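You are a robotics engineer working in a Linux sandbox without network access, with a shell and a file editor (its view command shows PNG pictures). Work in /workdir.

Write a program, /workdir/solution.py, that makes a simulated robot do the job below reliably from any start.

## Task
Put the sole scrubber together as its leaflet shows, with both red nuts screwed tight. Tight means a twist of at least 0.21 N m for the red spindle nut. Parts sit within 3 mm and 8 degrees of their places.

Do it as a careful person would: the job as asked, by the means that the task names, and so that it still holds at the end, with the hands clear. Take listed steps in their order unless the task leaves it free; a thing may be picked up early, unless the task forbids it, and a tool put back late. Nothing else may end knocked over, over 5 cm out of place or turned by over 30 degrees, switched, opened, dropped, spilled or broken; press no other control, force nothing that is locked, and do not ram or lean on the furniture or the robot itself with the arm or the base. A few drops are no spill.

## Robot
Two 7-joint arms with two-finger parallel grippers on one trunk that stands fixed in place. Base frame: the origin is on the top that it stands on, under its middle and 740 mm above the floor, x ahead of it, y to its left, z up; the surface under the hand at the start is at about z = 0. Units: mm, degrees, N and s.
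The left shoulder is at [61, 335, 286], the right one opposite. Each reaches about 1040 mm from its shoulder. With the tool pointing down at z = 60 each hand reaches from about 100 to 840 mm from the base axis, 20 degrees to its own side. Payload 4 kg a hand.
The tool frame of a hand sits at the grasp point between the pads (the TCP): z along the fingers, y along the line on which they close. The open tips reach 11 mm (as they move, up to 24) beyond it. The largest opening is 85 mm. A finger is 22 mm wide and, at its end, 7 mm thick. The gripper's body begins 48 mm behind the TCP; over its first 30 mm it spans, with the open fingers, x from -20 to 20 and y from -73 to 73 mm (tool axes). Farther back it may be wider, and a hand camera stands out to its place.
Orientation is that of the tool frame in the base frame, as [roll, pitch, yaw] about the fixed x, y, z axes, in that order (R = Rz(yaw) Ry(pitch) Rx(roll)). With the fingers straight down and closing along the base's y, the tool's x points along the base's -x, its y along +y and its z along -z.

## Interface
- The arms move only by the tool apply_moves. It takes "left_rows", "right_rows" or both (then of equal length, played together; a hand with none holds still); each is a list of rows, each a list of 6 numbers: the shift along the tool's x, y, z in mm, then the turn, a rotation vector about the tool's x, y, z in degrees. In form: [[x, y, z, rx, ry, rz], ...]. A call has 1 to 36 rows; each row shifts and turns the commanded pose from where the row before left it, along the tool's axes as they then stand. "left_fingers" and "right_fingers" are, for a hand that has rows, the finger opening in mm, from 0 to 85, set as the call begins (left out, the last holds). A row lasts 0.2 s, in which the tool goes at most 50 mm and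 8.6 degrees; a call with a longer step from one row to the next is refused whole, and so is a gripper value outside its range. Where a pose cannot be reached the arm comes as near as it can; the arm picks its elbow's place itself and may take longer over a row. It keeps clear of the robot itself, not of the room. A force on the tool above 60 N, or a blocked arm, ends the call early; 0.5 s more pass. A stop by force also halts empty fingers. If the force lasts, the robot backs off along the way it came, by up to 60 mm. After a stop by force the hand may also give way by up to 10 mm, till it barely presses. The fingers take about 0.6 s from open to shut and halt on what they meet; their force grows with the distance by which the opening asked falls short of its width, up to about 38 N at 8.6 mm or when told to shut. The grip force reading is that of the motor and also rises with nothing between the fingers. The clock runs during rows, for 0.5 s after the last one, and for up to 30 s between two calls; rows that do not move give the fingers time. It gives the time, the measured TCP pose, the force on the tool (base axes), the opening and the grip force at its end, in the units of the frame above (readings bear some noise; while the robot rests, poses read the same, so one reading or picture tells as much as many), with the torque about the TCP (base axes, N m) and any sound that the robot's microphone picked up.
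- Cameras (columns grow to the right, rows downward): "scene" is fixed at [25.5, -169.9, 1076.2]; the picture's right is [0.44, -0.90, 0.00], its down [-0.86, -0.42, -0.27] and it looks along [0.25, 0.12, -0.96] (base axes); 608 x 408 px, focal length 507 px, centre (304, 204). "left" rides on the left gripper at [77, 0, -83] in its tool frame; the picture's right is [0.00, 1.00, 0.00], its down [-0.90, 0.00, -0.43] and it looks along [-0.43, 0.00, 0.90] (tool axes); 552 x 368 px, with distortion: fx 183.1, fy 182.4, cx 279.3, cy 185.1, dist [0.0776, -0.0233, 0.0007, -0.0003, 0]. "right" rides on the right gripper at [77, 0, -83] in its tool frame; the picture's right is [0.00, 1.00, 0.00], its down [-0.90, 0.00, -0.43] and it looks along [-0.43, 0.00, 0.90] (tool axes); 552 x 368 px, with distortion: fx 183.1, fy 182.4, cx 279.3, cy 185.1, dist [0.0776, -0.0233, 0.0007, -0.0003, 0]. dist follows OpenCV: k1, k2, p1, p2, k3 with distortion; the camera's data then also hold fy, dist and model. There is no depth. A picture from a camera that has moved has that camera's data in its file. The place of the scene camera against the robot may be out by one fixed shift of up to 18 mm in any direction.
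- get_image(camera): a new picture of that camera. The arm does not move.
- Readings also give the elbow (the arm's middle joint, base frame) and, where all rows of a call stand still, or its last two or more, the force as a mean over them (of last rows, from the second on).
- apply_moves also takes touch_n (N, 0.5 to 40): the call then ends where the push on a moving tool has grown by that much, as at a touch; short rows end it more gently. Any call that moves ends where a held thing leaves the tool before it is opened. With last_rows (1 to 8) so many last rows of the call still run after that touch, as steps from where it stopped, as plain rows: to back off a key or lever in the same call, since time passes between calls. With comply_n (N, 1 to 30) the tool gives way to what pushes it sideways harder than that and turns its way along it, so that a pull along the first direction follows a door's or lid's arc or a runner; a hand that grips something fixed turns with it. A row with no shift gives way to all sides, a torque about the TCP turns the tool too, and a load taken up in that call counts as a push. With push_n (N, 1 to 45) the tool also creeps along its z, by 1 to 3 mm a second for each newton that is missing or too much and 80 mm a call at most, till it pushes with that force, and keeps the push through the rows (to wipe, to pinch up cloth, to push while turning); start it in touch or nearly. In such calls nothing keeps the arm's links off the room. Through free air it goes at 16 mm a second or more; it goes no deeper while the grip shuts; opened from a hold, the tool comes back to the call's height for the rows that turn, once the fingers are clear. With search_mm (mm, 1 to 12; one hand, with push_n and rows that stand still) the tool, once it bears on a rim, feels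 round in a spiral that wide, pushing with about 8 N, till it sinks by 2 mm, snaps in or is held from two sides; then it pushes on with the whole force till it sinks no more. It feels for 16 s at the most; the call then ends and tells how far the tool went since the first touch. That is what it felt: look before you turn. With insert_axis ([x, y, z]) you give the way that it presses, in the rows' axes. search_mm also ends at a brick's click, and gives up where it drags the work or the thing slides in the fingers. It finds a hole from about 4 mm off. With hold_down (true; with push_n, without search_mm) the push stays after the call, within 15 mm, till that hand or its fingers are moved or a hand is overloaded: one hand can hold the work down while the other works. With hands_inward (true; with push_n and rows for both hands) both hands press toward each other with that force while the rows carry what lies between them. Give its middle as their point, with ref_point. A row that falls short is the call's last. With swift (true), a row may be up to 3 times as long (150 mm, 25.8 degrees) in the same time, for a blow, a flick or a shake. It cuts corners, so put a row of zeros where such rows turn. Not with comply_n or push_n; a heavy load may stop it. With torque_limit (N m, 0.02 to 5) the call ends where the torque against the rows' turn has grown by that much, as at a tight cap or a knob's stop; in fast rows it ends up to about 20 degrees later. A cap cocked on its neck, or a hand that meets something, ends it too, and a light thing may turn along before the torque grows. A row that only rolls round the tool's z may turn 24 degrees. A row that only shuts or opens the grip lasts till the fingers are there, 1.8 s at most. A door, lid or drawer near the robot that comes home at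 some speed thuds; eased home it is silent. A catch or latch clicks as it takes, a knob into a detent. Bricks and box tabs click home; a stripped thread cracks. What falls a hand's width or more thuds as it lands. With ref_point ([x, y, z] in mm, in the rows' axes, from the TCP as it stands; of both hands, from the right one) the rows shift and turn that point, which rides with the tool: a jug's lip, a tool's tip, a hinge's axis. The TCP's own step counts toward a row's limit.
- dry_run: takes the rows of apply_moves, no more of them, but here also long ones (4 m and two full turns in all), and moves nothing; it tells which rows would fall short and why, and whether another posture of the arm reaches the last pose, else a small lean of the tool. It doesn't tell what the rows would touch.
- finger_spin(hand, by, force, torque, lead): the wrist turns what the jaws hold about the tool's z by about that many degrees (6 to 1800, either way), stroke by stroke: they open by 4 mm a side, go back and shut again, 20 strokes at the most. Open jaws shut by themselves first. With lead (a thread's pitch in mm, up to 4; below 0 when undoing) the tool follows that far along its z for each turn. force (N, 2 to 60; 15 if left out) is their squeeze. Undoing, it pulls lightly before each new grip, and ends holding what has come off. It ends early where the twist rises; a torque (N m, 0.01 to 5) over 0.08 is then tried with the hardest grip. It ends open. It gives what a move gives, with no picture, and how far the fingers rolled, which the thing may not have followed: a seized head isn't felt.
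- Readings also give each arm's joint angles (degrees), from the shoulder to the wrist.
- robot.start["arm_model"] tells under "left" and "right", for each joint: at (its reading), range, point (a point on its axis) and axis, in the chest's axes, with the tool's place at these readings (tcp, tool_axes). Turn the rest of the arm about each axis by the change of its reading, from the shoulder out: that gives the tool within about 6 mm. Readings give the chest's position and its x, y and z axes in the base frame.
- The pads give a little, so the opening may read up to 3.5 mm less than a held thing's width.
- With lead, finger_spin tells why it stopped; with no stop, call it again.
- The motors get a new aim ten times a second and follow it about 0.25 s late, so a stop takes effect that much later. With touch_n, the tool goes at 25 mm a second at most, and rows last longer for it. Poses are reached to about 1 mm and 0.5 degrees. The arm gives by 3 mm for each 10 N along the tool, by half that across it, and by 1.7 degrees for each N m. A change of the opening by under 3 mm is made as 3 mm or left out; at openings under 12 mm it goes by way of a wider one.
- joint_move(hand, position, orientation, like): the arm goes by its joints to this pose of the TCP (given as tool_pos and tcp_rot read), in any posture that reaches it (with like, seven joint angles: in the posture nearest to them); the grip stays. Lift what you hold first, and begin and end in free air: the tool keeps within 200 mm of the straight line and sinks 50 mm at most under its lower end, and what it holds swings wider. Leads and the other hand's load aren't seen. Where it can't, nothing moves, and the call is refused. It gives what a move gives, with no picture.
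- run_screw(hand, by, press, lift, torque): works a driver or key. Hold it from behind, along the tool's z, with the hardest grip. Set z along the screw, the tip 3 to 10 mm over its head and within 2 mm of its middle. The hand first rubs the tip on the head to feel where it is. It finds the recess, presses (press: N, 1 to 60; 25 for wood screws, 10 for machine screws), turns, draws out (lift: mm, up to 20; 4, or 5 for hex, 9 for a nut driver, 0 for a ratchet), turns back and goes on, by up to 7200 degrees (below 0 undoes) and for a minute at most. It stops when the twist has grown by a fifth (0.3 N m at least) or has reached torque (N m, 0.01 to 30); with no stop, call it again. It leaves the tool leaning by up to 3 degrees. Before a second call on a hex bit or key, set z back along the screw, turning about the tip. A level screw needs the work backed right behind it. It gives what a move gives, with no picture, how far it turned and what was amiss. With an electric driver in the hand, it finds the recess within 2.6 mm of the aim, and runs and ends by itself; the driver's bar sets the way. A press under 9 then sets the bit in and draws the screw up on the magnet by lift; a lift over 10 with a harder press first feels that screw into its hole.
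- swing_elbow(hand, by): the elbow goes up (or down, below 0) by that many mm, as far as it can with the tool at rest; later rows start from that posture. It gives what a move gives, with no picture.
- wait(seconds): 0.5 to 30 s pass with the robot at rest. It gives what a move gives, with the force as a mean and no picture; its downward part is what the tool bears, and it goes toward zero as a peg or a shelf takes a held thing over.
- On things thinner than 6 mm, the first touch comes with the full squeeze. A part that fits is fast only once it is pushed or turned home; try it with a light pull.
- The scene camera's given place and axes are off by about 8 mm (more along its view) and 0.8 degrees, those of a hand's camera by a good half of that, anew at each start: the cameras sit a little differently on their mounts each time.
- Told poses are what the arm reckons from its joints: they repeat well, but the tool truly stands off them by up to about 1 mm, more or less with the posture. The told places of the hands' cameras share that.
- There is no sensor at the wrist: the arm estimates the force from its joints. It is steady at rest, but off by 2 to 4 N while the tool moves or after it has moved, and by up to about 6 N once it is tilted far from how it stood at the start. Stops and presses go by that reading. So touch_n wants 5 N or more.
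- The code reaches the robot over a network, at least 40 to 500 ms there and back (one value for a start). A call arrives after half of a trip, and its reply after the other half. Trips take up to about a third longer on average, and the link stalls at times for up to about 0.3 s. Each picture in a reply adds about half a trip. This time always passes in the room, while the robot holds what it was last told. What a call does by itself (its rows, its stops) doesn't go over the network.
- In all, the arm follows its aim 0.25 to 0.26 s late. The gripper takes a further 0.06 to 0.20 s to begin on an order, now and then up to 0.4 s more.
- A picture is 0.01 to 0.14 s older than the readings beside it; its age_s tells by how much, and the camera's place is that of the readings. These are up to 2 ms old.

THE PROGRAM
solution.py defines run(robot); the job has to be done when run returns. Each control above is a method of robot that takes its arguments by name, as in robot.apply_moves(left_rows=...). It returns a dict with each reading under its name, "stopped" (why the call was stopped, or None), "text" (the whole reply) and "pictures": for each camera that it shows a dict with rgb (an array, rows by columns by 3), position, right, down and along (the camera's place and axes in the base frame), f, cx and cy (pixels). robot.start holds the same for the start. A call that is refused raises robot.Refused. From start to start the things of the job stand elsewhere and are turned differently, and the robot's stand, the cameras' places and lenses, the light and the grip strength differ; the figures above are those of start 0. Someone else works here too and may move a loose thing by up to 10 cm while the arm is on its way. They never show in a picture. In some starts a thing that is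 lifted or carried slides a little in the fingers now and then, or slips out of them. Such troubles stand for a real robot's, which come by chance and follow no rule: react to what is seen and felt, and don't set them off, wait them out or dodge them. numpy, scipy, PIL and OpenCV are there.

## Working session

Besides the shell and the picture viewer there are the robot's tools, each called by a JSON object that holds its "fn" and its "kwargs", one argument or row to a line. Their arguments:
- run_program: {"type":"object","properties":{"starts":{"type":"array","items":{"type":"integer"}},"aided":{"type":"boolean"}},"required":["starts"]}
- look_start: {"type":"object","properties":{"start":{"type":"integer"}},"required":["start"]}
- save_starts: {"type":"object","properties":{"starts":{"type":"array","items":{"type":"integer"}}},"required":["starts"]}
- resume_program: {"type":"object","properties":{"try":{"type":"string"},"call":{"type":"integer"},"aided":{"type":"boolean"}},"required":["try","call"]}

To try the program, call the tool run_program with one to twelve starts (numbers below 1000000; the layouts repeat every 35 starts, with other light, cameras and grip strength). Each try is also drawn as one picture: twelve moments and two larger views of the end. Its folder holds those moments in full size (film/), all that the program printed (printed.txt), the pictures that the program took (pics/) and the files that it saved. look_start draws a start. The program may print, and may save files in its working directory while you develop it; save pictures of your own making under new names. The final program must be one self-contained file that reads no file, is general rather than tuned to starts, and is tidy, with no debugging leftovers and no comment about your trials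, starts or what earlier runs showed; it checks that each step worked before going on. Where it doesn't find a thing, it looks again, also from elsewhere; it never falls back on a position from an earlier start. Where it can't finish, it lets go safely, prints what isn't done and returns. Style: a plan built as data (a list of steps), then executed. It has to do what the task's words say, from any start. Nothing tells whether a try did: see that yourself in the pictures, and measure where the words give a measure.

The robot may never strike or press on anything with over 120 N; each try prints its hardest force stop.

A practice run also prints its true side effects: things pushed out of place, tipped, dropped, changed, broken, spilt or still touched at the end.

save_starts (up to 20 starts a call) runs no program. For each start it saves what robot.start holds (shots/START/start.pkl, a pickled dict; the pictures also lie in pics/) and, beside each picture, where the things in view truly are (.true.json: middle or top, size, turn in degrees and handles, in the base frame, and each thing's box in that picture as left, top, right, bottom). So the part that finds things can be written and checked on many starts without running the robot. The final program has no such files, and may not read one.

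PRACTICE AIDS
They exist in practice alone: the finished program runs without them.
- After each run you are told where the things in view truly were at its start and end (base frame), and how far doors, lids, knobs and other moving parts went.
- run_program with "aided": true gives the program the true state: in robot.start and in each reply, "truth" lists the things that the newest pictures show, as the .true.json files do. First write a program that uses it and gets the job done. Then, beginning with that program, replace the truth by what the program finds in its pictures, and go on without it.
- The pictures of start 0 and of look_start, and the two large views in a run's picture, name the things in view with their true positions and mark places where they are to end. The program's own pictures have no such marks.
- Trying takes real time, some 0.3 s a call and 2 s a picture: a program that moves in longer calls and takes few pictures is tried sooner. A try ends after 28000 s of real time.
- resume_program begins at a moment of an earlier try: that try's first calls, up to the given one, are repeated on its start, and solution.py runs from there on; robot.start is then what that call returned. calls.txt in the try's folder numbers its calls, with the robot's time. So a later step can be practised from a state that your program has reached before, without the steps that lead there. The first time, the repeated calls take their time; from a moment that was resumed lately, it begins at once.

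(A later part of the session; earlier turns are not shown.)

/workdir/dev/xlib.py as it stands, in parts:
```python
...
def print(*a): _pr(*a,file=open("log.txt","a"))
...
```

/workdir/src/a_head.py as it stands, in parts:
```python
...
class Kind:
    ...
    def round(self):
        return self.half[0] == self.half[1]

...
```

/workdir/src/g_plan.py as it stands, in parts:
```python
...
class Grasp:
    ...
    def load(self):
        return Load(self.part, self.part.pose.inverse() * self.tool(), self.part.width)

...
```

{"fn": "run_program", "kwargs": {
  "starts": [3,5,48,1,2,4,7,10,11,14,17,18],
  "aided": true
}}

```text
start 3: the program ran to its end; ended at 1480 s after 659 calls; force stops 0; side effects: none; picture: runs/027_start3/film.png
truly, at the start (base frame, mm): black brush ring middle [193.0, 122.0, 9.0], turned -175.0 degrees; blue brush ring middle [472.0, 205.0, 9.0], turned -176.0 degrees; white brush ring middle [475.0, 307.0, 9.0], turned 134.0 degrees; flange middle [272.0, -4.0, 5.0], turned -62.0 degrees; flange middle [383.0, 267.0, 5.0], turned -169.0 degrees; splash guard middle [271.0, 289.0, 31.0], turned 160.0 degrees; black brush ring middle [193.0, -370.0, 9.0], turned -159.0 degrees; blue brush ring middle [420.0, -365.0, 9.0], turned 15.0 degrees; white brush ring middle [244.0, -119.0, 9.0], turned 113.0 degrees; flange middle [174.0, -282.0, 5.0], turned 68.0 degrees; flange middle [485.0, -230.0, 5.0], turned 86.0 degrees; splash guard middle [269.0, -224.0, 31.0], turned 80.0 degrees; flat sole brush middle [177.0, 12.0, 16.0], turned 25.0 degrees; red spindle nut middle [310.0, 143.0, 7.0], turned 49.0 degrees; red spindle nut middle [395.0, -291.0, 7.0], turned -98.0 degrees; scrubber leaflet middle [623.0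, -36.0, 133.0], turned -90.0 degrees
truly, at the end (base frame, mm): black brush ring middle [428.0, -100.0, 74.0], turned 180.0 degrees; blue brush ring middle [428.0, -100.0, 92.0], turned -179.0 degrees; white brush ring middle [428.0, -100.0, 110.0], turned 89.0 degrees; splash guard middle [428.0, -155.0, 81.0], turned 90.0 degrees; black brush ring middle [428.0, 60.0, 74.0], turned -1.0 degrees; blue brush ring middle [428.0, 60.0, 92.0], turned 90.0 degrees; white brush ring middle [428.0, 60.0, 110.0], turned 180.0 degrees; flange middle [428.0, -100.0, 123.0], turned -1.0 degrees; flange middle [428.0, 60.0, 123.0], turned 0.0 degrees; splash guard middle [428.0, 115.0, 81.0], turned -90.0 degrees; flat sole brush middle [428.0, -20.0, 66.0], turned -90.0 degrees; red spindle nut middle [428.0, -100.0, 135.0], turned 26.0 degrees; red spindle nut middle [428.0, 60.0, 135.0], turned -98.0 degrees
The sole scrubber is put together and both nuts are tight.

start 5: the program ran to its end; ended at 1249 s after 583 calls; force stops 0; side effects: none; picture: runs/027_start5/film.png
truly, at the start (base frame, mm): black brush ring middle [182.0, 241.0, 9.0], turned -170.0 degrees; blue brush ring middle [484.0, 227.0, 9.0], turned -71.0 degrees; white brush ring middle [596.0, 267.0, 9.0], turned 70.0 degrees; flange middle [297.0, 103.0, 5.0], turned -16.0 degrees; flange middle [203.0, 149.0, 5.0], turned 117.0 degrees; splash guard middle [356.0, 211.0, 31.0], turned 108.0 degrees; black brush ring middle [424.0, -215.0, 9.0], turned 10.0 degrees; blue brush ring middle [508.0, -404.0, 9.0], turned 42.0 degrees; white brush ring middle [335.0, -290.0, 9.0], turned 76.0 degrees; flange middle [226.0, -175.0, 5.0], turned -141.0 degrees; flange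 middle [438.0, -310.0, 5.0], turned -155.0 degrees; splash guard middle [146.0, -182.0, 31.0], turned 180.0 degrees; flat sole brush middle [245.0, -46.0, 16.0], turned -95.0 degrees; red spindle nut middle [281.0, 271.0, 7.0], turned -44.0 degrees; red spindle nut middle [406.0, -417.0, 7.0], turned 176.0 degrees; worn stud middle [360.0, 420.0, 133.0], turned -90.0 degrees
truly, at the end (base frame, mm): black brush ring middle [428.0, 60.0, 74.0], turned -179.0 degrees; blue brush ring middle [428.0, 60.0, 92.0], turned -90.0 degrees; white brush ring middle [428.0, 60.0, 110.0], turned -90.0 degrees; flange middle [428.0, -100.0, 123.0], turned 91.0 degrees; splash guard middle [428.0, -155.0, 81.0], turned 90.0 degrees; black brush ring middle [428.0, -100.0, 74.0], turned 0.0 degrees; blue brush ring middle [428.0, -100.0, 92.0], turned 90.0 degrees; white brush ring middle [428.0, -100.0, 110.0], turned 89.0 degrees; flange middle [428.0, 60.0, 123.0], turned -89.0 degrees; splash guard middle [429.0, 115.0, 81.0], turned -90.0 degrees; flat sole brush middle [428.0, -20.0, 66.0], turned 90.0 degrees; red spindle nut middle [428.0, -100.0, 135.0], turned -100.0 degrees; red spindle nut middle [428.0, 60.0, 135.0], turned 155.0 degrees
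The sole scrubber is put together and both nuts are tight.

start 48: the program ran to its end; ended at 1451 s after 693 calls; force stops 0; side effects: spindle nut is still touched; picture: runs/027_start48/film.png
truly, at the start (base frame, mm): black brush ring middle [350.0, 289.0, 9.0], turned 81.0 degrees; blue brush ring middle [565.0, 309.0, 9.0], turned 158.0 degrees; white brush ring middle [400.0, 395.0, 9.0], turned 102.0 degrees; flange middle [293.0, 363.0, 5.0], turned -27.0 degrees; flange middle [273.0, 266.0, 5.0], turned 90.0 degrees; splash guard middle [449.0, 259.0, 31.0], turned 6.0 degrees; black brush ring middle [452.0, -183.0, 9.0], turned -108.0 degrees; blue brush ring middle [461.0, -336.0, 9.0], turned 68.0 degrees; white brush ring middle [278.0, -236.0, 9.0], turned -40.0 degrees; flange middle [372.0, -205.0, 5.0], turned -166.0 degrees; flange middle [218.0, -123.0, 5.0], turned 168.0 degrees; splash guard middle [235.0, -6.0, 31.0], turned 116.0 degrees; flat sole brush middle [258.0, 145.0, 16.0], turned 68.0 degrees; red spindle nut middle [159.0, 331.0, 7.0], turned 143.0 degrees; red spindle nut middle [195.0, -217.0, 7.0], turned -123.0 degrees; scrubber leaflet middle [626.0, -15.0, 133.0], turned -90.0 degrees
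truly, at the end (base frame, mm): black brush ring middle [428.0, 110.0, 74.0], turned 90.0 degrees; blue brush ring middle [428.0, 110.0, 92.0], turned -180.0 degrees; white brush ring middle [428.0, 110.0, 110.0], turned 178.0 degrees; flange middle [428.0, -51.0, 123.0], turned -91.0 degrees; splash guard middle [428.0, 165.0, 81.0], turned -90.0 degrees; black brush ring middle [428.0, -50.0, 74.0], turned -89.0 degrees; blue brush ring middle [428.0, -50.0, 92.0], turned 91.0 degrees; white brush ring middle [428.0, -50.0, 110.0], turned 1.0 degrees; flange middle [428.0, 110.0, 61.0], turned -179.0 degrees; flange middle [428.0, 110.0, 124.0], turned -90.0 degrees; splash guard middle [428.0, -105.0, 81.0], turned 90.0 degrees; flat sole brush middle [428.0, 29.0, 66.0], turned -90.0 degrees; red spindle nut middle [428.0, -50.0, 135.0], turned 152.0 degrees; red spindle nut middle [201.0, -160.0, 145.0], turned -121.0 degrees; scrubber leaflet middle [626.0, -15.0, 133.0], turned -90.0 degrees
Stopped, as the tool did not arrive: stopped in row 2 (right hand): the arm was blocked (upper arm on something outside); the commanded pose is now the measured one. Not done: [('mount', 'nut', 1), ('tighten', 'nut', 1)]

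start 1: the program ran to its end; ended at 1232 s after 551 calls; force stops 0; side effects: none; picture: runs/027_start1/film.png
truly, at the start (base frame, mm): black brush ring middle [411.0, 341.0, 9.0], turned -156.0 degrees; blue brush ring middle [520.0, 284.0, 9.0], turned -128.0 degrees; white brush ring middle [274.0, 167.0, 9.0], turned 42.0 degrees; flange middle [273.0, -83.0, 5.0], turned -71.0 degrees; splash guard middle [394.0, 219.0, 31.0], turned -46.0 degrees; black brush ring middle [597.0, -358.0, 9.0], turned -10.0 degrees; blue brush ring middle [357.0, -282.0, 9.0], turned -172.0 degrees; white brush ring middle [402.0, -403.0, 9.0], turned 93.0 degrees; flange middle [174.0, -130.0, 5.0], turned -111.0 degrees; flange middle [215.0, -14.0, 5.0], turned 107.0 degrees; splash guard middle [204.0, -239.0, 31.0], turned -101.0 degrees; flat sole brush middle [455.0, -278.0, 16.0], turned 152.0 degrees; red spindle nut middle [322.0, 247.0, 7.0], turned 178.0 degrees; red spindle nut middle [312.0, -358.0, 7.0], turned 71.0 degrees; scrubber leaflet middle [627.0, -25.0, 133.0], turned -89.0 degrees; worn stud middle [412.0, 420.0, 133.0], turned -90.0 degrees
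truly, at the end (base frame, mm): black brush ring middle [428.0, 60.0, 74.0], turned -91.0 degrees; blue brush ring middle [428.0, -100.0, 92.0], turned 90.0 degrees; white brush ring middle [428.0, -100.0, 110.0], turned 0.0 degrees; flange middle [428.0, -100.0, 123.0], turned 90.0 degrees; splash guard middle [429.0, -155.0, 81.0], turned -90.0 degrees; black brush ring middle [428.0, -100.0, 74.0], turned 90.0 degrees; blue brush ring middle [428.0, 60.0, 92.0], turned -175.0 degrees; white brush ring middle [428.0, 60.0, 110.0], turned 91.0 degrees; flange middle [428.0, 60.0, 123.0], turned 90.0 degrees; splash guard middle [428.0, 115.0, 81.0], turned -90.0 degrees; flat sole brush middle [428.0, -20.0, 66.0], turned 90.0 degrees; red spindle nut middle [428.0, -100.0, 135.0], turned 120.0 degrees; red spindle nut middle [428.0, 60.0, 135.0], turned 104.0 degrees
The sole scrubber is put together and both nuts are tight.

start 2: the program ran to its end; ended at 1434 s after 618 calls; force stops 0; side effects: none; picture: runs/027_start2/film.png
truly, at the start (base frame, mm): black brush ring middle [117.0, 142.0, 9.0], turned 104.0 degrees; blue brush ring middle [326.0, 242.0, 9.0], turned -3.0 degrees; white brush ring middle [434.0, 320.0, 9.0], turned 105.0 degrees; flange middle [216.0, 59.0, 5.0], turned -108.0 degrees; flange middle [92.0, 47.0, 5.0], turned 37.0 degrees; splash guard middle [290.0, 368.0, 31.0], turned -2.0 degrees; black brush ring middle [413.0, -267.0, 9.0], turned 55.0 degrees; blue brush ring middle [356.0, -163.0, 9.0], turned 13.0 degrees; white brush ring middle [222.0, -188.0, 9.0], turned 164.0 degrees; flange middle [435.0, -166.0, 5.0], turned 92.0 degrees; flange middle [256.0, -325.0, 5.0], turned -77.0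 degrees; splash guard middle [141.0, -61.0, 31.0], turned 140.0 degrees; flat sole brush middle [247.0, -96.0, 16.0], turned 77.0 degrees; red spindle nut middle [188.0, 144.0, 7.0], turned 41.0 degrees; red spindle nut middle [562.0, -257.0, 7.0], turned -156.0 degrees; scrubber leaflet middle [570.0, 28.0, 133.0], turned -91.0 degrees
truly, at the end (base frame, mm): black brush ring middle [378.0, -50.0, 74.0], turned 90.0 degrees; blue brush ring middle [378.0, -50.0, 92.0], turned -4.0 degrees; white brush ring middle [378.0, 110.0, 110.0], turned 90.0 degrees; flange middle [378.0, -50.0, 123.0], turned 90.0 degrees; splash guard middle [378.0, 165.0, 81.0], turned -90.0 degrees; black brush ring middle [378.0, 110.0, 74.0], turned 90.0 degrees; blue brush ring middle [378.0, 110.0, 92.0], turned 90.0 degrees; white brush ring middle [378.0, -51.0, 110.0], turned 180.0 degrees; flange middle [378.0, 110.0, 123.0], turned -1.0 degrees; splash guard middle [379.0, -105.0, 81.0], turned -90.0 degrees; flat sole brush middle [378.0, 30.0, 66.0], turned 90.0 degrees; red spindle nut middle [378.0, -50.0, 135.0], turned -18.0 degrees; red spindle nut middle [378.0, 110.0, 135.0], turned -4.0 degrees
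The sole scrubber is put together and both nuts are tight.

start 4: the program ran to its end; ended at 1341 s after 593 calls; force stops 0; side effects: none; picture: runs/027_start4/film.png
truly, at the start (base frame, mm): black brush ring middle [135.0, 185.0, 9.0], turned 12.0 degrees; blue brush ring middle [456.0, 372.0, 9.0], turned 5.0 degrees; white brush ring middle [244.0, 78.0, 9.0], turned 165.0 degrees; flange middle [308.0, 277.0, 5.0], turned -149.0 degrees; flange middle [507.0, 249.0, 5.0], turned -102.0 degrees; splash guard middle [113.0, 14.0, 31.0], turned -82.0 degrees; black brush ring middle [538.0, -295.0, 9.0], turned 47.0 degrees; blue brush ring middle [295.0, -215.0, 9.0], turned 122.0 degrees; white brush ring middle [479.0, -401.0, 9.0], turned -27.0 degrees; flange middle [305.0, -358.0, 5.0], turned -25.0 degrees; flange middle [171.0, -213.0, 5.0], turned 42.0 degrees; splash guard middle [299.0, -107.0, 31.0], turned 106.0 degrees; flat sole brush middle [209.0, -91.0, 16.0], turned 2.0 degrees; red spindle nut middle [164.0, 60.0, 7.0], turned -179.0 degrees; red spindle nut middle [181.0, -326.0, 7.0], turned -130.0 degrees; scrubber leaflet middle [631.0, -2.0, 133.0], turned -90.0 degrees
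truly, at the end (base frame, mm): black brush ring middle [428.0, 59.0, 74.0], turned 0.0 degrees; blue brush ring middle [428.0, 60.0, 92.0], turned -90.0 degrees; white brush ring middle [428.0, -100.0, 110.0], turned 91.0 degrees; flange middle [428.0, 59.0, 123.0], turned 90.0 degrees; splash guard middle [429.0, 114.0, 81.0], turned -90.0 degrees; black brush ring middle [428.0, -100.0, 74.0], turned 90.0 degrees; blue brush ring middle [428.0, -100.0, 92.0], turned 180.0 degrees; white brush ring middle [428.0, 60.0, 110.0], turned -1.0 degrees; flange middle [428.0, -100.0, 123.0], turned 0.0 degrees; splash guard middle [427.0, -155.0, 81.0], turned 90.0 degrees; flat sole brush middle [428.0, -20.0, 66.0], turned 90.0 degrees; red spindle nut middle [428.0, -100.0, 135.0], turned 91.0 degrees; red spindle nut middle [428.0, 60.0, 135.0], turned 171.0 degrees
The sole scrubber is put together and both nuts are tight.

start 7: the program ran to its end; ended at 1248 s after 591 calls; force stops 0; side effects: none; picture: runs/027_start7/film.png
truly, at the start (base frame, mm): black brush ring middle [567.0, 179.0, 9.0], turned -83.0 degrees; blue brush ring middle [359.0, 210.0, 9.0], turned -108.0 degrees; white brush ring middle [450.0, 164.0, 9.0], turned -82.0 degrees; flange middle [464.0, 290.0, 5.0], turned 86.0 degrees; flange middle [237.0, 182.0, 5.0], turned 101.0 degrees; splash guard middle [356.0, 83.0, 31.0], turned 139.0 degrees; black brush ring middle [535.0, -417.0, 9.0], turned 43.0 degrees; blue brush ring middle [213.0, -306.0, 9.0], turned 0.0 degrees; white brush ring middle [253.0, -54.0, 9.0], turned 8.0 degrees; flange middle [188.0, -214.0, 5.0], turned 39.0 degrees; flange middle [150.0, -139.0, 5.0], turned -170.0 degrees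; splash guard middle [348.0, -375.0, 31.0], turned 8.0 degrees; flat sole brush middle [211.0, 59.0, 16.0], turned 78.0 degrees; red spindle nut middle [175.0, 154.0, 7.0], turned -30.0 degrees; red spindle nut middle [276.0, -448.0, 7.0], turned -50.0 degrees; worn stud middle [412.0, 320.0, 133.0], turned -90.0 degrees
truly, at the end (base frame, mm): black brush ring middle [428.0, -40.0, 74.0], turned 90.0 degrees; blue brush ring middle [428.0, -40.0, 92.0], turned -90.0 degrees; white brush ring middle [428.0, -40.0, 110.0], turned -90.0 degrees; flange middle [428.0, -40.0, 123.0], turned 89.0 degrees; splash guard middle [428.0, -255.0, 81.0], turned 90.0 degrees; black brush ring middle [428.0, -200.0, 74.0], turned 91.0 degrees; blue brush ring middle [428.0, -200.0, 92.0], turned 0.0 degrees; white brush ring middle [428.0, -200.0, 110.0], turned 0.0 degrees; flange middle [428.0, -200.0, 123.0], turned 180.0 degrees; splash guard middle [428.0, 15.0, 81.0], turned 90.0 degrees; flat sole brush middle [428.0, -120.0, 66.0], turned 90.0 degrees; red spindle nut middle [428.0, -200.0, 135.0], turned -117.0 degrees; red spindle nut middle [428.0, -40.0, 135.0], turned -22.0 degrees
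The sole scrubber is put together and both nuts are tight.

start 10: the program ran to its end; ended at 1299 s after 642 calls; force stops 0; side effects: none; picture: runs/027_start10/film.png
truly, at the start (base frame, mm): black brush ring middle [159.0, 289.0, 9.0], turned -149.0 degrees; blue brush ring middle [386.0, 194.0, 9.0], turned 97.0 degrees; white brush ring middle [447.0, 297.0, 9.0], turned 62.0 degrees; flange middle [274.0, 13.0, 5.0], turned -59.0 degrees; flange middle [178.0, 70.0, 5.0], turned 61.0 degrees; splash guard middle [625.0, 269.0, 31.0], turned -96.0 degrees; black brush ring middle [623.0, -275.0, 9.0], turned 53.0 degrees; blue brush ring middle [419.0, -247.0, 9.0], turned 130.0 degrees; white brush ring middle [587.0, -431.0, 9.0], turned -124.0 degrees; flange middle [300.0, -195.0, 5.0], turned -115.0 degrees; flange middle [237.0, -333.0, 5.0], turned 158.0 degrees; splash guard middle [423.0, -369.0, 31.0], turned 7.0 degrees; flat sole brush middle [188.0, -217.0, 16.0], turned 63.0 degrees; red spindle nut middle [300.0, 138.0, 7.0], turned 169.0 degrees; red spindle nut middle [232.0, -72.0, 7.0], turned -117.0 degrees; scrubber leaflet middle [627.0, 3.0, 133.0], turned -93.0 degrees
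truly, at the end (base frame, mm): black brush ring middle [428.0, 60.0, 74.0], turned -90.0 degrees; blue brush ring middle [428.0, -100.0, 92.0], turned 90.0 degrees; white brush ring middle [428.0, -100.0, 110.0], turned 0.0 degrees; flange middle [428.0, -100.0, 123.0], turned -1.0 degrees; splash guard middle [428.0, 114.0, 81.0], turned -90.0 degrees; black brush ring middle [428.0, -100.0, 74.0], turned 180.0 degrees; blue brush ring middle [428.0, 60.0, 92.0], turned -179.0 degrees; white brush ring middle [428.0, 60.0, 110.0], turned -89.0 degrees; flange middle [428.0, 60.0, 123.0], turned -180.0 degrees; splash guard middle [428.0, -156.0, 81.0], turned 90.0 degrees; flat sole brush middle [429.0, -20.0, 66.0], turned -90.0 degrees; red spindle nut middle [428.0, -100.0, 135.0], turned 137.0 degrees; red spindle nut middle [428.0, 60.0, 135.0], turned -107.0 degrees
The sole scrubber is put together and both nuts are tight.

start 11: the program ran to its end; ended at 1413 s after 687 calls; force stops 0; side effects: none; picture: runs/027_start11/film.png
truly, at the start (base frame, mm): black brush ring middle [180.0, 190.0, 9.0], turned -99.0 degrees; blue brush ring middle [572.0, 261.0, 9.0], turned 61.0 degrees; white brush ring middle [301.0, 280.0, 9.0], turned 105.0 degrees; flange middle [219.0, 49.0, 5.0], turned -36.0 degrees; flange middle [291.0, 128.0, 5.0], turned 20.0 degrees; splash guard middle [377.0, 204.0, 31.0], turned 23.0 degrees; black brush ring middle [151.0, -65.0, 9.0], turned -177.0 degrees; blue brush ring middle [439.0, -405.0, 9.0], turned -8.0 degrees; white brush ring middle [217.0, -249.0, 9.0], turned 106.0 degrees; flange middle [475.0, -221.0, 5.0], turned 170.0 degrees; flange middle [410.0, -292.0, 5.0], turned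 -166.0 degrees; splash guard middle [315.0, -256.0, 31.0], turned -28.0 degrees; flat sole brush middle [297.0, -31.0, 16.0], turned -92.0 degrees; red spindle nut middle [441.0, 364.0, 7.0], turned -65.0 degrees; red spindle nut middle [291.0, -118.0, 7.0], turned 64.0 degrees; worn stud middle [412.0, 420.0, 133.0], turned -90.0 degrees
truly, at the end (base frame, mm): black brush ring middle [428.0, -100.0, 74.0], turned -180.0 degrees; blue brush ring middle [428.0, -100.0, 92.0], turned 90.0 degrees; white brush ring middle [428.0, -100.0, 110.0], turned 91.0 degrees; splash guard middle [428.0, -156.0, 81.0], turned -90.0 degrees; black brush ring middle [428.0, 60.0, 74.0], turned -93.0 degrees; blue brush ring middle [428.0, 60.0, 92.0], turned 90.0 degrees; white brush ring middle [428.0, 60.0, 110.0], turned 179.0 degrees; flange middle [428.0, 60.0, 123.0], turned -1.0 degrees; flange middle [428.0, -100.0, 123.0], turned -180.0 degrees; splash guard middle [428.0, 115.0, 81.0], turned -90.0 degrees; flat sole brush middle [429.0, -20.0, 66.0], turned -90.0 degrees; red spindle nut middle [428.0, 60.0, 135.0], turned 142.0 degrees; red spindle nut middle [428.0, -100.0, 135.0], turned 37.0 degrees
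The sole scrubber is put together and both nuts are tight.

start 14: the program ran to its end; ended at 1291 s after 581 calls; force stops 0; side effects: none; picture: runs/027_start14/film.png
truly, at the start (base frame, mm): black brush ring middle [274.0, -55.0, 9.0], turned 91.0 degrees; blue brush ring middle [466.0, 212.0, 9.0], turned -60.0 degrees; white brush ring middle [410.0, 298.0, 9.0], turned 170.0 degrees; flange middle [162.0, 170.0, 5.0], turned -154.0 degrees; flange middle [186.0, 265.0, 5.0], turned 133.0 degrees; splash guard middle [348.0, 174.0, 31.0], turned -153.0 degrees; black brush ring middle [391.0, -401.0, 9.0], turned -125.0 degrees; blue brush ring middle [442.0, -302.0, 9.0], turned -1.0 degrees; white brush ring middle [290.0, -141.0, 9.0], turned -83.0 degrees; flange middle [169.0, -23.0, 5.0], turned -111.0 degrees; flange middle [217.0, -374.0, 5.0], turned -4.0 degrees; splash guard middle [323.0, -233.0, 31.0], turned -171.0 degrees; flat sole brush middle [140.0, -149.0, 16.0], turned -153.0 degrees; red spindle nut middle [263.0, 32.0, 7.0], turned -40.0 degrees; red spindle nut middle [191.0, -240.0, 7.0], turned -54.0 degrees; scrubber leaflet middle [634.0, 1.0, 133.0], turned -90.0 degrees
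truly, at the end (base frame, mm): black brush ring middle [428.0, -100.0, 74.0], turned 87.0 degrees; blue brush ring middle [428.0, 60.0, 92.0], turned -90.0 degrees; white brush ring middle [428.0, 60.0, 110.0], turned 180.0 degrees; flange middle [428.0, -100.0, 123.0], turned 90.0 degrees; splash guard middle [428.0, -155.0, 81.0], turned -90.0 degrees; black brush ring middle [428.0, 60.0, 74.0], turned -89.0 degrees; blue brush ring middle [428.0, -100.0, 92.0], turned 0.0 degrees; white brush ring middle [428.0, -100.0, 110.0], turned -90.0 degrees; flange middle [428.0, 60.0, 123.0], turned 0.0 degrees; splash guard middle [428.0, 115.0, 81.0], turned -90.0 degrees; flat sole brush middle [428.0, -20.0, 66.0], turned -90.0 degrees; red spindle nut middle [428.0, 60.0, 135.0], turned -67.0 degrees; red spindle nut middle [428.0, -100.0, 135.0], turned -52.0 degrees
The sole scrubber is put together and both nuts are tight.

start 17: the program ran to its end; ended at 1237 s after 567 calls; force stops 0; side effects: none; picture: runs/027_start17/film.png
truly, at the start (base frame, mm): black brush ring middle [282.0, 141.0, 9.0], turned 102.0 degrees; blue brush ring middle [410.0, 156.0, 9.0], turned 101.0 degrees; white brush ring middle [327.0, 276.0, 9.0], turned -17.0 degrees; flange middle [220.0, 245.0, 5.0], turned 146.0 degrees; flange middle [191.0, 82.0, 5.0], turned -139.0 degrees; splash guard middle [579.0, 198.0, 31.0], turned 43.0 degrees; black brush ring middle [540.0, -362.0, 9.0], turned 109.0 degrees; blue brush ring middle [376.0, -377.0, 9.0], turned 49.0 degrees; white brush ring middle [268.0, -302.0, 9.0], turned -140.0 degrees; flange middle [265.0, -455.0, 5.0], turned 131.0 degrees; flange middle [384.0, -277.0, 5.0], turned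 -143.0 degrees; splash guard middle [134.0, -237.0, 31.0], turned 119.0 degrees; flat sole brush middle [224.0, -133.0, 16.0], turned -5.0 degrees; red spindle nut middle [160.0, -45.0, 7.0], turned 99.0 degrees; red spindle nut middle [49.0, -218.0, 7.0], turned -162.0 degrees; scrubber leaflet middle [582.0, -70.0, 133.0], turned -90.0 degrees
truly, at the end (base frame, mm): black brush ring middle [378.0, 10.0, 74.0], turned 89.0 degrees; blue brush ring middle [378.0, -150.0, 92.0], turned 90.0 degrees; white brush ring middle [378.0, 10.0, 110.0], turned -90.0 degrees; splash guard middle [378.0, 65.0, 81.0], turned -90.0 degrees; black brush ring middle [378.0, -150.0, 74.0], turned 180.0 degrees; blue brush ring middle [378.0, 9.0, 92.0], turned -90.0 degrees; white brush ring middle [378.0, -151.0, 110.0], turned -90.0 degrees; flange middle [378.0, 10.0, 123.0], turned -90.0 degrees; flange middle [378.0, -151.0, 123.0], turned 180.0 degrees; splash guard middle [378.0, -205.0, 81.0], turned 90.0 degrees; flat sole brush middle [379.0, -71.0, 66.0], turned 90.0 degrees; red spindle nut middle [378.0, -150.0, 135.0], turned 107.0 degrees; red spindle nut middle [378.0, 10.0, 135.0], turned -44.0 degrees
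The sole scrubber is put together and both nuts are tight.

start 18: the program ran to its end; ended at 1552 s after 696 calls; force stops 0; side effects: none; picture: runs/027_start18/film.png
truly, at the start (base frame, mm): black brush ring middle [274.0, 168.0, 9.0], turned 36.0 degrees; blue brush ring middle [373.0, 263.0, 9.0], turned -64.0 degrees; white brush ring middle [619.0, 219.0, 9.0], turned -47.0 degrees; flange middle [228.0, -37.0, 5.0], turned -25.0 degrees; flange middle [169.0, 165.0, 5.0], turned -112.0 degrees; splash guard middle [144.0, 242.0, 31.0], turned -63.0 degrees; black brush ring middle [415.0, -321.0, 9.0], turned 46.0 degrees; blue brush ring middle [572.0, -430.0, 9.0], turned 21.0 degrees; white brush ring middle [318.0, -269.0, 9.0], turned 124.0 degrees; flange middle [218.0, -257.0, 5.0], turned 64.0 degrees; flange middle [379.0, -462.0, 5.0], turned -96.0 degrees; splash guard middle [195.0, -452.0, 31.0], turned 82.0 degrees; flat sole brush middle [126.0, -220.0, 16.0], turned 174.0 degrees; red spindle nut middle [143.0, 28.0, 7.0], turned -123.0 degrees; red spindle nut middle [214.0, -384.0, 7.0], turned 158.0 degrees; scrubber leaflet middle [582.0, -70.0, 133.0], turned -90.0 degrees
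truly, at the end (base frame, mm): black brush ring middle [378.0, -150.0, 74.0], turned 0.0 degrees; blue brush ring middle [378.0, 10.0, 92.0], turned -90.0 degrees; white brush ring middle [378.0, 10.0, 110.0], turned -90.0 degrees; splash guard middle [378.0, 65.0, 81.0], turned -90.0 degrees; black brush ring middle [378.0, 10.0, 74.0], turned 90.0 degrees; blue brush ring middle [378.0, -150.0, 92.0], turned 90.0 degrees; white brush ring middle [378.0, -150.0, 110.0], turned 180.0 degrees; flange middle [378.0, 10.0, 123.0], turned 0.0 degrees; flange middle [378.0, -150.0, 123.0], turned -90.0 degrees; splash guard middle [378.0, -205.0, 81.0], turned 90.0 degrees; flat sole brush middle [379.0, -70.0, 66.0], turned 90.0 degrees; red spindle nut middle [378.0, -150.0, 135.0], turned 149.0 degrees; red spindle nut middle [378.0, 10.0, 135.0], turned 150.0 degrees
The sole scrubber is put together and both nuts are tight.
```

```bash
cd /workdir; cat > dev/dig.sh <<'E'
#!/bin/sh
for d in "$@"; do echo "--- $d"; grep -E '!!|search|found|set_down|changed|REFUSED|blocked|thud|STOP|Traceback|in: calls ([5-9]|[1-9][0-9])' $d/log.txt | cut -c1-${W:-170} | head -${N:-14}; done
E
chmod +x dev/dig.sh; dev/dig.sh runs/027_start*; grep -hE 'flush|FLUSH' runs/027*/log.txt | tr '\n' ';'; grep -hE 'set on' runs/027*/log.txt | tr '\n' ';'
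```

```text
--- runs/027_start1
!! #230 t=552.1 SETBACK in pick: the white ring was not seen where it lay
#232 search white ring [ 400.87 -402.23    0.  ]
#242  found (array([ 441.74, -437.01,    9.  ]), array([0., 0., 1.]), array([1.  , 0.09, 0.  ])) truth ([442.0, -437.0, 9.0], 95.0, 0)
  in: calls 5 foot 50.0 seat [428.63 114.6   50.  ] 180 truth ([428.0, 115.0, 81.0], -90.0, 0)
--- runs/027_start10
!! #107 t=223.7 SETBACK in pick: the tool did not arrive: stopped in row 11 (left hand): the force on the tool changed by as much as was asked; the commanded pose now lie
!! #115 t=242.6 SETBACK in pick: the brush was not seen where it lay
#115 search brush [ 187.72 -218.24    0.  ]
#132  found (array([ 157.61, -258.38,   16.  ]), array([-0., -0.,  1.]), array([ 0.88, -0.48, -0.  ])) truth ([156.0, -261.0, 16.0], 60.0, 0)
!! #157 NOT ON SEAT brush 1
  in: calls 21 foot 75.9 seat [427.8   59.66  65.  ] 90 truth ([428.0, 60.0, 74.0], -90.0, 0)
  in: calls 7 foot 83.0 seat [427.8   59.66  83.  ] 90 truth ([428.0, 60.0, 92.0], -179.0, 0)
  in: calls 5 foot 50.2 seat [ 427.72 -155.34   50.  ] 180 truth ([428.0, -156.0, 81.0], 90.0, 0)
!! #456 t=980.5 SETBACK in stroke: the tool did not arrive: it fell short
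!! #568 t=1172.9 SETBACK in stroke: the tool did not arrive: it fell short
--- runs/027_start11
#78 t=156.9 apply_moves STOP stopped in row 2 (right hand): the held thing left the tool; the commanded pose is now the measured one []
!! #78 t=156.9 SETBACK in pick: the flange has slipped out of the fingers
#78 search flange [ 475.77 -221.54   59.6 ]
#88  found (array([ 500.7 , -231.22,    4.5 ]), array([0., 0., 1.]), array([ 0.99, -0.16,  0.  ])) truth ([501.0, -231.0, 5.0], 171.0, 0)
  in: calls 31 foot 49.8 seat [428.07 -20.21  50.  ] 0 truth ([429.0, -20.0, 66.0], -90.0, 0)
!! #405 t=881.6 SETBACK in insert: the part does not go into its seat
#406 set_down
--- runs/027_start14
  in: calls 5 foot 50.0 seat [ 427.27 -154.87   50.  ] 180 truth ([428.0, -155.0, 81.0], -90.0, 0)
  in: calls 13 foot 50.0 seat [428.54 115.12  50.  ] 180 truth ([428.0, 115.0, 81.0], -90.0, 0)
!! #423 t=969.3 SETBACK in stroke: the tool did not arrive: it fell short
!! #503 t=1127.9 SETBACK in stroke: the tool did not arrive: it fell short
!! #525 t=1179.4 SETBACK in stroke: the tool did not arrive: it fell short
!! #551 t=1236.9 SETBACK in stroke: the tool did not arrive: it fell short
--- runs/027_start17
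  in: calls 7 foot 49.8 seat [378.28  64.71  50.  ] 0 truth ([378.0, 65.0, 81.0], -90.0, 0)
!! #492 t=1098.5 SETBACK in stroke: the tool did not arrive: it fell short
--- runs/027_start18
!! #92 t=209.3 SETBACK in take: the fingers did not close well on the flange
#95 search flange [ 217.67 -257.13    0.  ]
#112  found (array([ 229.35, -196.5 ,    4.5 ]), array([0., 0., 1.]), array([ 0.84, -0.54,  0.  ])) truth ([229.0, -196.0, 5.0], 57.0, 0)
  in: calls 5 foot 50.7 seat [377.78 -70.93  50.  ] 0 truth ([379.0, -70.0, 66.0], 90.0, 0)
#322 t=753.5 joint_move STOP stopped (left hand): the held thing left the tool; the commanded pose is now the measured one ['heard: thud']
!! #322 t=753.5 SETBACK in travel: the flange has slipped out of the fingers
#322 search flange [ 230.63 -195.9   175.6 ]
#338  found (array([ 247.6 , -124.65,    4.5 ]), array([0., 0., 1.]), array([0.92, 0.38, 0.  ])) truth ([248.0, -124.0, 5.0], 112.0, 0)
  in: calls 5 foot 49.6 seat [ 377.99 -206.15   50.  ] 180 truth ([378.0, -205.0, 81.0], 90.0, 0)
!! #389 t=924.4 SETBACK in pick: the guard was not seen where it lay
#389 search guard [144.52 242.13   0.  ]
#404  found (array([144.18, 241.99,  31.  ]), array([0., 0., 1.]), array([0.89, 0.45, 0.  ])) truth ([144.0, 242.0, 31.0], -63.0, 0)
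!! #408 t=960.4 SETBACK in pick: the guard was not seen where it lay
#408 search guard [144.18 241.99   0.  ]
--- runs/027_start2
  in: calls 31 foot 50.3 seat [377.9   29.92  50.  ] 180 truth ([378.0, 30.0, 66.0], 90.0, 0)
#167 t=395.0 apply_moves STOP stopped in row 3 (left hand): the held thing left the tool; the commanded pose is now the measured one ['heard: thud']
!! #167 t=395.0 SETBACK in pick: the black ring has slipped out of the fingers
#167 search black ring [ 412.97 -267.     58.1 ]
#181  found (array([ 412.13, -267.33,    9.  ]), array([0., 0., 1.]), array([ 0.97, -0.23,  0.  ])) truth ([412.0, -267.0, 9.0], 76.0, 0)
!! #581 t=1363.0 SETBACK in stroke: the tool did not arrive: it fell short
--- runs/027_start3
!! #105 t=230.8 SETBACK in insert: the part does not go into its seat
#106 set_down
#165 t=377.0 apply_moves STOP stopped in row 4 (left hand): the held thing left the tool; the commanded pose is now the measured one ['heard: thud']
!! #165 t=377.0 SETBACK in pick: the brush has slipped out of the fingers
#165 search brush [176.36  10.85  71.85]
#174  found (array([176.48,  10.33,  16.  ]), array([0., 0., 1.]), array([ 0.42, -0.91,  0.  ])) truth ([177.0, 11.0, 16.0], 25.0, 0)
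!! #591 t=1335.9 SETBACK in stroke: the tool did not arrive: it fell short
!! #613 t=1384.1 SETBACK in stroke: the tool did not arrive: it fell short
--- runs/027_start4
!! #70 t=162.2 SETBACK in take: the fingers did not close well on the flange
#73 search flange [506.35 248.35   0.  ]
#84  found (array([589.72, 295.48,   4.5 ]), array([0., 0., 1.]), array([ 0.98, -0.18,  0.  ])) truth ([590.0, 296.0, 5.0], -100.0, 0)
  in: calls 7 foot 49.8 seat [ 427.29 -154.82   50.  ] 0 truth ([427.0, -155.0, 81.0], 90.0, 0)
  in: calls 7 foot 49.9 seat [427.71 115.18  50.  ] 0 truth ([429.0, 114.0, 81.0], -90.0, 0)
  in: calls 7 foot 135.5 seat [ 428.36 -100.5   135.  ] -60 truth ([428.0, -100.0, 142.0], 122.0, 0)
!! #409 t=982.6 SETBACK in stroke: the tool did not arrive: it fell short
!! #436 t=1038.8 SETBACK in stroke: the tool did not arrive: it fell short
--- runs/027_start48
#74 t=156.5 joint_move STOP stopped (left hand): the held thing left the tool; the commanded pose is now the measured one []
!! #74 t=156.5 SETBACK in travel: the flange has slipped out of the fingers
#74 search flange [ 218.3  -123.76  175.04]
#87  found (array([226.36, -32.79,   4.5 ]), array([0., 0., 1.]), array([0.81, 0.59, 0.  ])) truth ([226.0, -32.0, 5.0], -54.0, 0)
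update changed [('flange', array([226., -33.])), ('brush', array([257., 145.])), ('black ring', array([350., 289.])), ('black ring', array([ 452., -183.])), ('blue ring',
!! #128 t=286.4 SETBACK in pick: a part has been moved
#321 t=706.5 apply_moves STOP stopped in row 2 (right hand): the held thing left the tool; the commanded pose is now the measured one []
!! #321 t=706.5 SETBACK in pick: the guard has slipped out of the fingers
#321 search guard [225.9    6.34  99.5 ]
#332  found (array([222.29,   5.37,  31.  ]), array([0., 0., 1.]), array([0.93, 0.35, 0.  ])) truth ([222.0, 6.0, 31.0], 111.0, 0)
#347 t=775.4 apply_moves STOP stopped in row 4 (left hand): the held thing left the tool; the commanded pose is now the measured one ['heard: thud']
!! #347 t=775.4 SETBACK in pick: the guard has slipped out of the fingers
#347 search guard [448.6  258.81  99.5 ]
#358  found (array([447.53, 258.68,  31.  ]), array([0., 0., 1.]), array([ 0.11, -0.99,  0.  ])) truth ([448.0, 259.0, 31.0], 6.0, 0)
--- runs/027_start5
!! #114 t=251.8 SETBACK in pick: the brush was not seen where it lay
#116 search brush [244.39 -46.72   0.  ]
#126  found (array([193.49, -63.3 ,  16.  ]), array([0., 0., 1.]), array([ 0.99, -0.1 ,  0.  ])) truth ([192.0, -63.0, 16.0], -96.0, 0)
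!! #411 t=927.6 SETBACK in stroke: the tool did not arrive: it fell short
!! #446 t=999.1 SETBACK in stroke: the tool did not arrive: it fell short
!! #534 t=1162.4 SETBACK in stroke: the tool did not arrive: it fell short
--- runs/027_start7
!! #86 t=188.3 SETBACK in pick: the flange was not seen where it lay
#88 search flange [ 188.56 -213.62    0.  ]
#105  found (array([ 117.67, -144.47,    4.5 ]), array([0., 0., 1.]), array([0.9 , 0.43, 0.  ])) truth ([117.0, -145.0, 5.0], 26.0, 0)
  in: calls 7 foot 119.2 seat [428.72 -40.08 119.  ] 0 truth ([428.0, -40.0, 124.0], 89.0, 0)
  in: calls 5 foot 49.9 seat [428.26  14.71  50.  ] 180 truth ([428.0, 15.0, 81.0], 90.0, 0)
!! #411 t=926.3 SETBACK in stroke: the tool did not arrive: it fell short
!! #500 t=1086.8 SETBACK in stroke: the tool did not arrive: it fell short
  flush 1 127.4 0.94;  flush 1 127.0 0.94;  flush 1 128.4 0.96;  flush 1 126.5 0.89;  flush 1 127.3 0.92;  flush 1 127.1 0.91;  flush 1 128.2 0.94;  flush 1 127.1 0.95;  flush 1 126.7 0.94;  flush 1 127.2 0.93;  flush 1 126.6 0.95;  flush 1 127.0 0.95;  flush 1 126.8 0.96;  flush 1 126.1 0.94;  flush 1 126.4 0.95;  flush 1 127.1 0.96;  flush 1 127.7 0.94;  flush 1 126.4 0.93;  flush 1 125.7 0.95;  flush 1 127.6 0.96;  flush 1 127.7 0.96;  flush 1 126.5 0.94;  flush 1 127.1 0.97;  set on 134.8 0.97;  set on 134.8 0.93;  set on 135.3 0.96;  set on 134.6 0.95;  set on 137.3 0.92;  set on 138.4 0.93;  set on 135.4 0.95;  set on 135.9 0.95;  set on 134.5 0.90;  set on 137.4 0.95;  set on 134.8 0.97;  set on 134.7 0.92;  set on 134.0 0.97;  set on 134.7 0.97;  set on 134.5 0.97;  set on 135.0 0.97;  set on 135.8 0.98;  set on 134.1 0.94;  set on 135.0 0.96;  set on 134.5 0.97;  set on 134.6 0.97;  set on 134.5 0.97;  set on 135.2 0.97;
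```

```bash
cd /workdir; python - <<'E'
import re,glob
for d in sorted(glob.glob('runs/027_start*')):
    out=[];cur=None
    for l in open(d+'/log.txt'):
        if 'tighten' in l and l.startswith('=='): cur=[]; out.append(cur)
        m=re.match(r'  stroke (\S+) (\w+) z (\S+) q3 (\S+) \[\((\S+), (\S+)\)',l)
        if m: cur.append((float(m[1]),m[2]=='True',float(m[3]),float(m[4]),float(m[6])))
    import pickle
    f=open(d+'/rec.pkl','rb'); y0=[]; g=0
    while True:
        try: n,kw,r=pickle.load(f)
        except EOFError: break
        if isinstance(r,dict):
            g=max(g,r.get('left_grasp_force',0),r.get('right_grasp_force',0))
            for t in r.get('truth',[]):
                if 'nut' in t['name'] and t['centre'][2]==142 and t['tilt']<5: 
                    k=round(t['centre'][1]/40)
                    if n=='get_image': y0=[x for x in y0 if x[0]!=k]+[(k,t['yaw'])]
    for c,(k,y) in zip(out,y0):
        print(d[-8:],g,''.join(('L' if s[1] else 'l') if s[0]>100 else ('P' if s[1] else '.') for s in c),'over',(y-c[-1][4])%360,'q3',min(s[3] for s in c),max(s[3] for s in c),'z',min(s[2] for s in c),max(s[2] for s in c))
E
```

```text
7_start1 29.6 llllllllllllllLPPPP over 28.0 q3 -66.6 48.6 z 152.5 154.8
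7_start1 29.6 llllllllllllllL.PPP over 26.0 q3 -73.2 58.1 z 152.6 154.9
_start10 39.8 lllllll over 330.0 q3 48.7 49.1 z 153.0 155.0
_start10 39.8 lL....lllllLPPPP over 136.0 q3 -67.7 48.5 z 152.9 155.2
_start11 44.5 lllLP.P.llllllllllLPPPP over 27.0 q3 -56.5 78.0 z 152.9 155.4
_start11 44.5 llllL....lllllllL....LPPPP over 33.0 q3 -41.7 72.7 z 152.9 155.4
_start14 30.6 lllllllllllll over 144.0 q3 -56.7 -55.5 z 152.1 155.3
_start14 30.6 lLPPPP over 11.0 q3 -56.7 55.3 z 153.6 155.1
_start17 36.7 llllllllllllllLPPPP over 22.0 q3 -78.1 47.0 z 153.0 155.0
_start17 36.7 lll over 93.0 q3 -41.6 -41.2 z 153.4 154.8
_start18 29.7 lll over 89.0 q3 46.9 47.2 z 153.3 154.7
_start18 29.7 lllllll over 60.0 q3 46.9 48.7 z 153.3 154.9
7_start2 35.5 lllllllllL....llllLPPPP over 30.0 q3 -66.3 49.5 z 153.2 155.3
7_start2 35.5 llllllllllll over 0.0 q3 56.3 56.8 z 152.7 154.5
7_start3 26.7 llllL....lllL....lllllLPPPP over 23.0 q3 -62.2 50.3 z 152.0 155.4
7_start3 26.7 llllll over 185.0 q3 57.3 57.8 z 152.7 154.6
7_start4 38.5 llll over 240.0 q3 47.5 48.2 z 153.4 154.1
7_start4 38.5 lllll over 348.0 q3 48.3 48.8 z 153.3 154.7
_start48 21.5 llllllllllllllLPPPP over 21.0 q3 -67.0 48.8 z 153.1 154.9
7_start5 32.6 lllllll over 334.0 q3 47.9 48.2 z 153.1 154.8
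7_start5 32.6 lllllll over 198.0 q3 48.1 49.1 z 153.3 154.9
7_start7 29.6 llllllllll over 71.0 q3 37.1 37.8 z 153.0 155.0
7_start7 29.6 llllLPPPP over 128.0 q3 -54.7 52.4 z 153.1 155.0
```

```bash
cd /workdir; grep -nE 'blocked|leant|==|pick|found|search|SETBACK' runs/027_start48/log.txt | tail -42 | cut -c1-210 | head -24; python dev/calls.py 027_start5 405 412 nut | cut -c1-250
```

```text
180:#615 t=1335.7 apply_moves STOP stopped in row 2 (right hand): the arm was blocked (upper arm on something outside); the commanded pose is now the measured one ['the right upper arm leant on something, up to
181:!! #615 t=1335.7 SETBACK in set_down: the tool did not arrive: stopped in row 2 (right hand): the arm was blocked (upper arm on something outside); the commanded pose is now the measured one
183:#619 t=1341.2 apply_moves STOP stopped in row 2 (right hand): the arm was blocked (upper arm on something outside); the commanded pose is now the measured one ['the right upper arm leant on something, up to
184:!! #619 t=1341.2 SETBACK in set_down: the tool did not arrive: stopped in row 2 (right hand): the arm was blocked (upper arm on something outside); the commanded pose is now the measured one
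186:#623 t=1346.6 apply_moves STOP stopped in row 2 (right hand): the arm was blocked (upper arm on something outside); the commanded pose is now the measured one ['the right upper arm leant on something, up to
187:!! #623 t=1346.6 SETBACK in set_down: the tool did not arrive: stopped in row 2 (right hand): the arm was blocked (upper arm on something outside); the commanded pose is now the measured one
189:#627 t=1352.2 apply_moves STOP stopped in row 2 (right hand): the arm was blocked (upper arm on something outside); the commanded pose is now the measured one ['the right upper arm leant on something, up to
190:!! #627 t=1352.2 SETBACK in set_down: the tool did not arrive: stopped in row 2 (right hand): the arm was blocked (upper arm on something outside); the commanded pose is now the measured one
192:#631 t=1358.3 apply_moves STOP stopped in row 2 (right hand): the arm was blocked (upper arm on something outside); the commanded pose is now the measured one ['the right upper arm leant on something, up to
193:!! #631 t=1358.3 SETBACK in set_down: the tool did not arrive: stopped in row 2 (right hand): the arm was blocked (upper arm on something outside); the commanded pose is now the measured one
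195:#635 t=1368.1 apply_moves STOP stopped in row 5 (right hand): the arm was blocked (upper arm on something outside); the commanded pose is now the measured one ['the right upper arm leant on something, up to
196:!! #635 t=1368.1 SETBACK in set_down: the tool did not arrive: stopped in row 5 (right hand): the arm was blocked (upper arm on something outside); the commanded pose is now the measured one
198:#641 t=1378.4 apply_moves STOP stopped in row 2 (right hand): the arm was blocked (upper arm on something outside); the commanded pose is now the measured one ['the right upper arm leant on something, up to
199:!! #641 t=1378.4 SETBACK in set_down: the tool did not arrive: stopped in row 2 (right hand): the arm was blocked (upper arm on something outside); the commanded pose is now the measured one
201:#645 t=1384.2 apply_moves STOP stopped in row 2 (right hand): the arm was blocked (upper arm on something outside); the commanded pose is now the measured one ['the right upper arm leant on something, up to
202:!! #645 t=1384.2 SETBACK in set_down: the tool did not arrive: stopped in row 2 (right hand): the arm was blocked (upper arm on something outside); the commanded pose is now the measured one
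204:#649 t=1390.1 apply_moves STOP stopped in row 2 (right hand): the arm was blocked (upper arm on something outside); the commanded pose is now the measured one ['the right upper arm leant on something, up to
205:!! #649 t=1390.1 SETBACK in set_down: the tool did not arrive: stopped in row 2 (right hand): the arm was blocked (upper arm on something outside); the commanded pose is now the measured one
207:#653 t=1395.5 apply_moves STOP stopped in row 2 (right hand): the arm was blocked (upper arm on something outside); the commanded pose is now the measured one ['the right upper arm leant on something, up to
208:!! #653 t=1395.5 SETBACK in set_down: the tool did not arrive: stopped in row 2 (right hand): the arm was blocked (upper arm on something outside); the commanded pose is now the measured one
210:#657 t=1400.7 apply_moves STOP stopped in row 2 (right hand): the arm was blocked (upper arm on something outside); the commanded pose is now the measured one ['the right upper arm leant on something, up to
211:!! #657 t=1400.7 SETBACK in set_down: the tool did not arrive: stopped in row 2 (right hand): the arm was blocked (upper arm on something outside); the commanded pose is now the measured one
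213:#661 t=1405.9 apply_moves STOP stopped in row 2 (right hand): the arm was blocked (upper arm on something outside); the commanded pose is now the measured one ['the right upper arm leant on something, up to
214:!! #661 t=1405.9 SETBACK in set_down: the tool did not arrive: stopped in row 2 (right hand): the arm was blocked (upper arm on something outside); the commanded pose is now the measured one
405 t=914.1 apply r 10 {'torque_limit': 0.3} p [427.1 -99.3 154.8] r [-180.    0.  -43.] w 29.5 g 31.8 F [-3.9  3.   2. ]   [([428.0, -100.0, 139.0], 104.0, 0)]
406 t=915.6 apply r 1 {'right_fingers': 45.0} p [427.2 -99.3 154.8] r [-180.    0.  -43.] w 45.7 g 0.1 F [0.7 1.2 0.3]   [([428.0, -100.0, 139.0], 104.0, 0)]
407 t=918.0 apply r 8  p [ 430.  -102.2  154.2] r [180.   0. 108.] w 45.7 g 0.1 F [-0.7  1.  -1.2]   [([428.0, -100.0, 139.0], 104.0, 0)]
408 t=919.5 apply r 1 {'right_fingers': 0.0} p [ 428.8 -102.4  153.9] r [-180.    1.  108.] w 29.5 g 31.4 F [ 0.3  0.7 -0.1]   [([428.0, -100.0, 139.0], 104.0, 0)]
409 t=923.1 apply r 10 {'torque_limit': 0.3} p [426.3 -98.5 153.4] r [180.   0. -42.] w 29.5 g 31.6 F [-6.9  5.2 -1.1]   [([428.0, -100.0, 139.0], -46.0, 0)]
410 t=925.1 apply r 1 {'right_fingers': 45.0} p [426.4 -98.5 153.4] r [-180.    0.  -43.] w 45.7 g 0.0 F [-0.1  0.6 -1.4]   [([428.0, -100.0, 139.0], -47.0, 0)]
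411 t=927.6 apply r 8  p [ 432.1 -104.4  154.7] r [180.   1. 108.] w 45.7 g 0.1 F [ 0.5  0.6 -0.7]   [([428.0, -100.0, 139.0], -47.0, 0)]
412 t=930.8 apply r 13 {'touch_n': 20} p [427.4 -99.9 209.6] r [-180.    0.   32.] w 45.7 g 0.0 F [ 0.7  0.8 -1.4]   [([428.0, -100.0, 139.0], -47.0, 0)]
```

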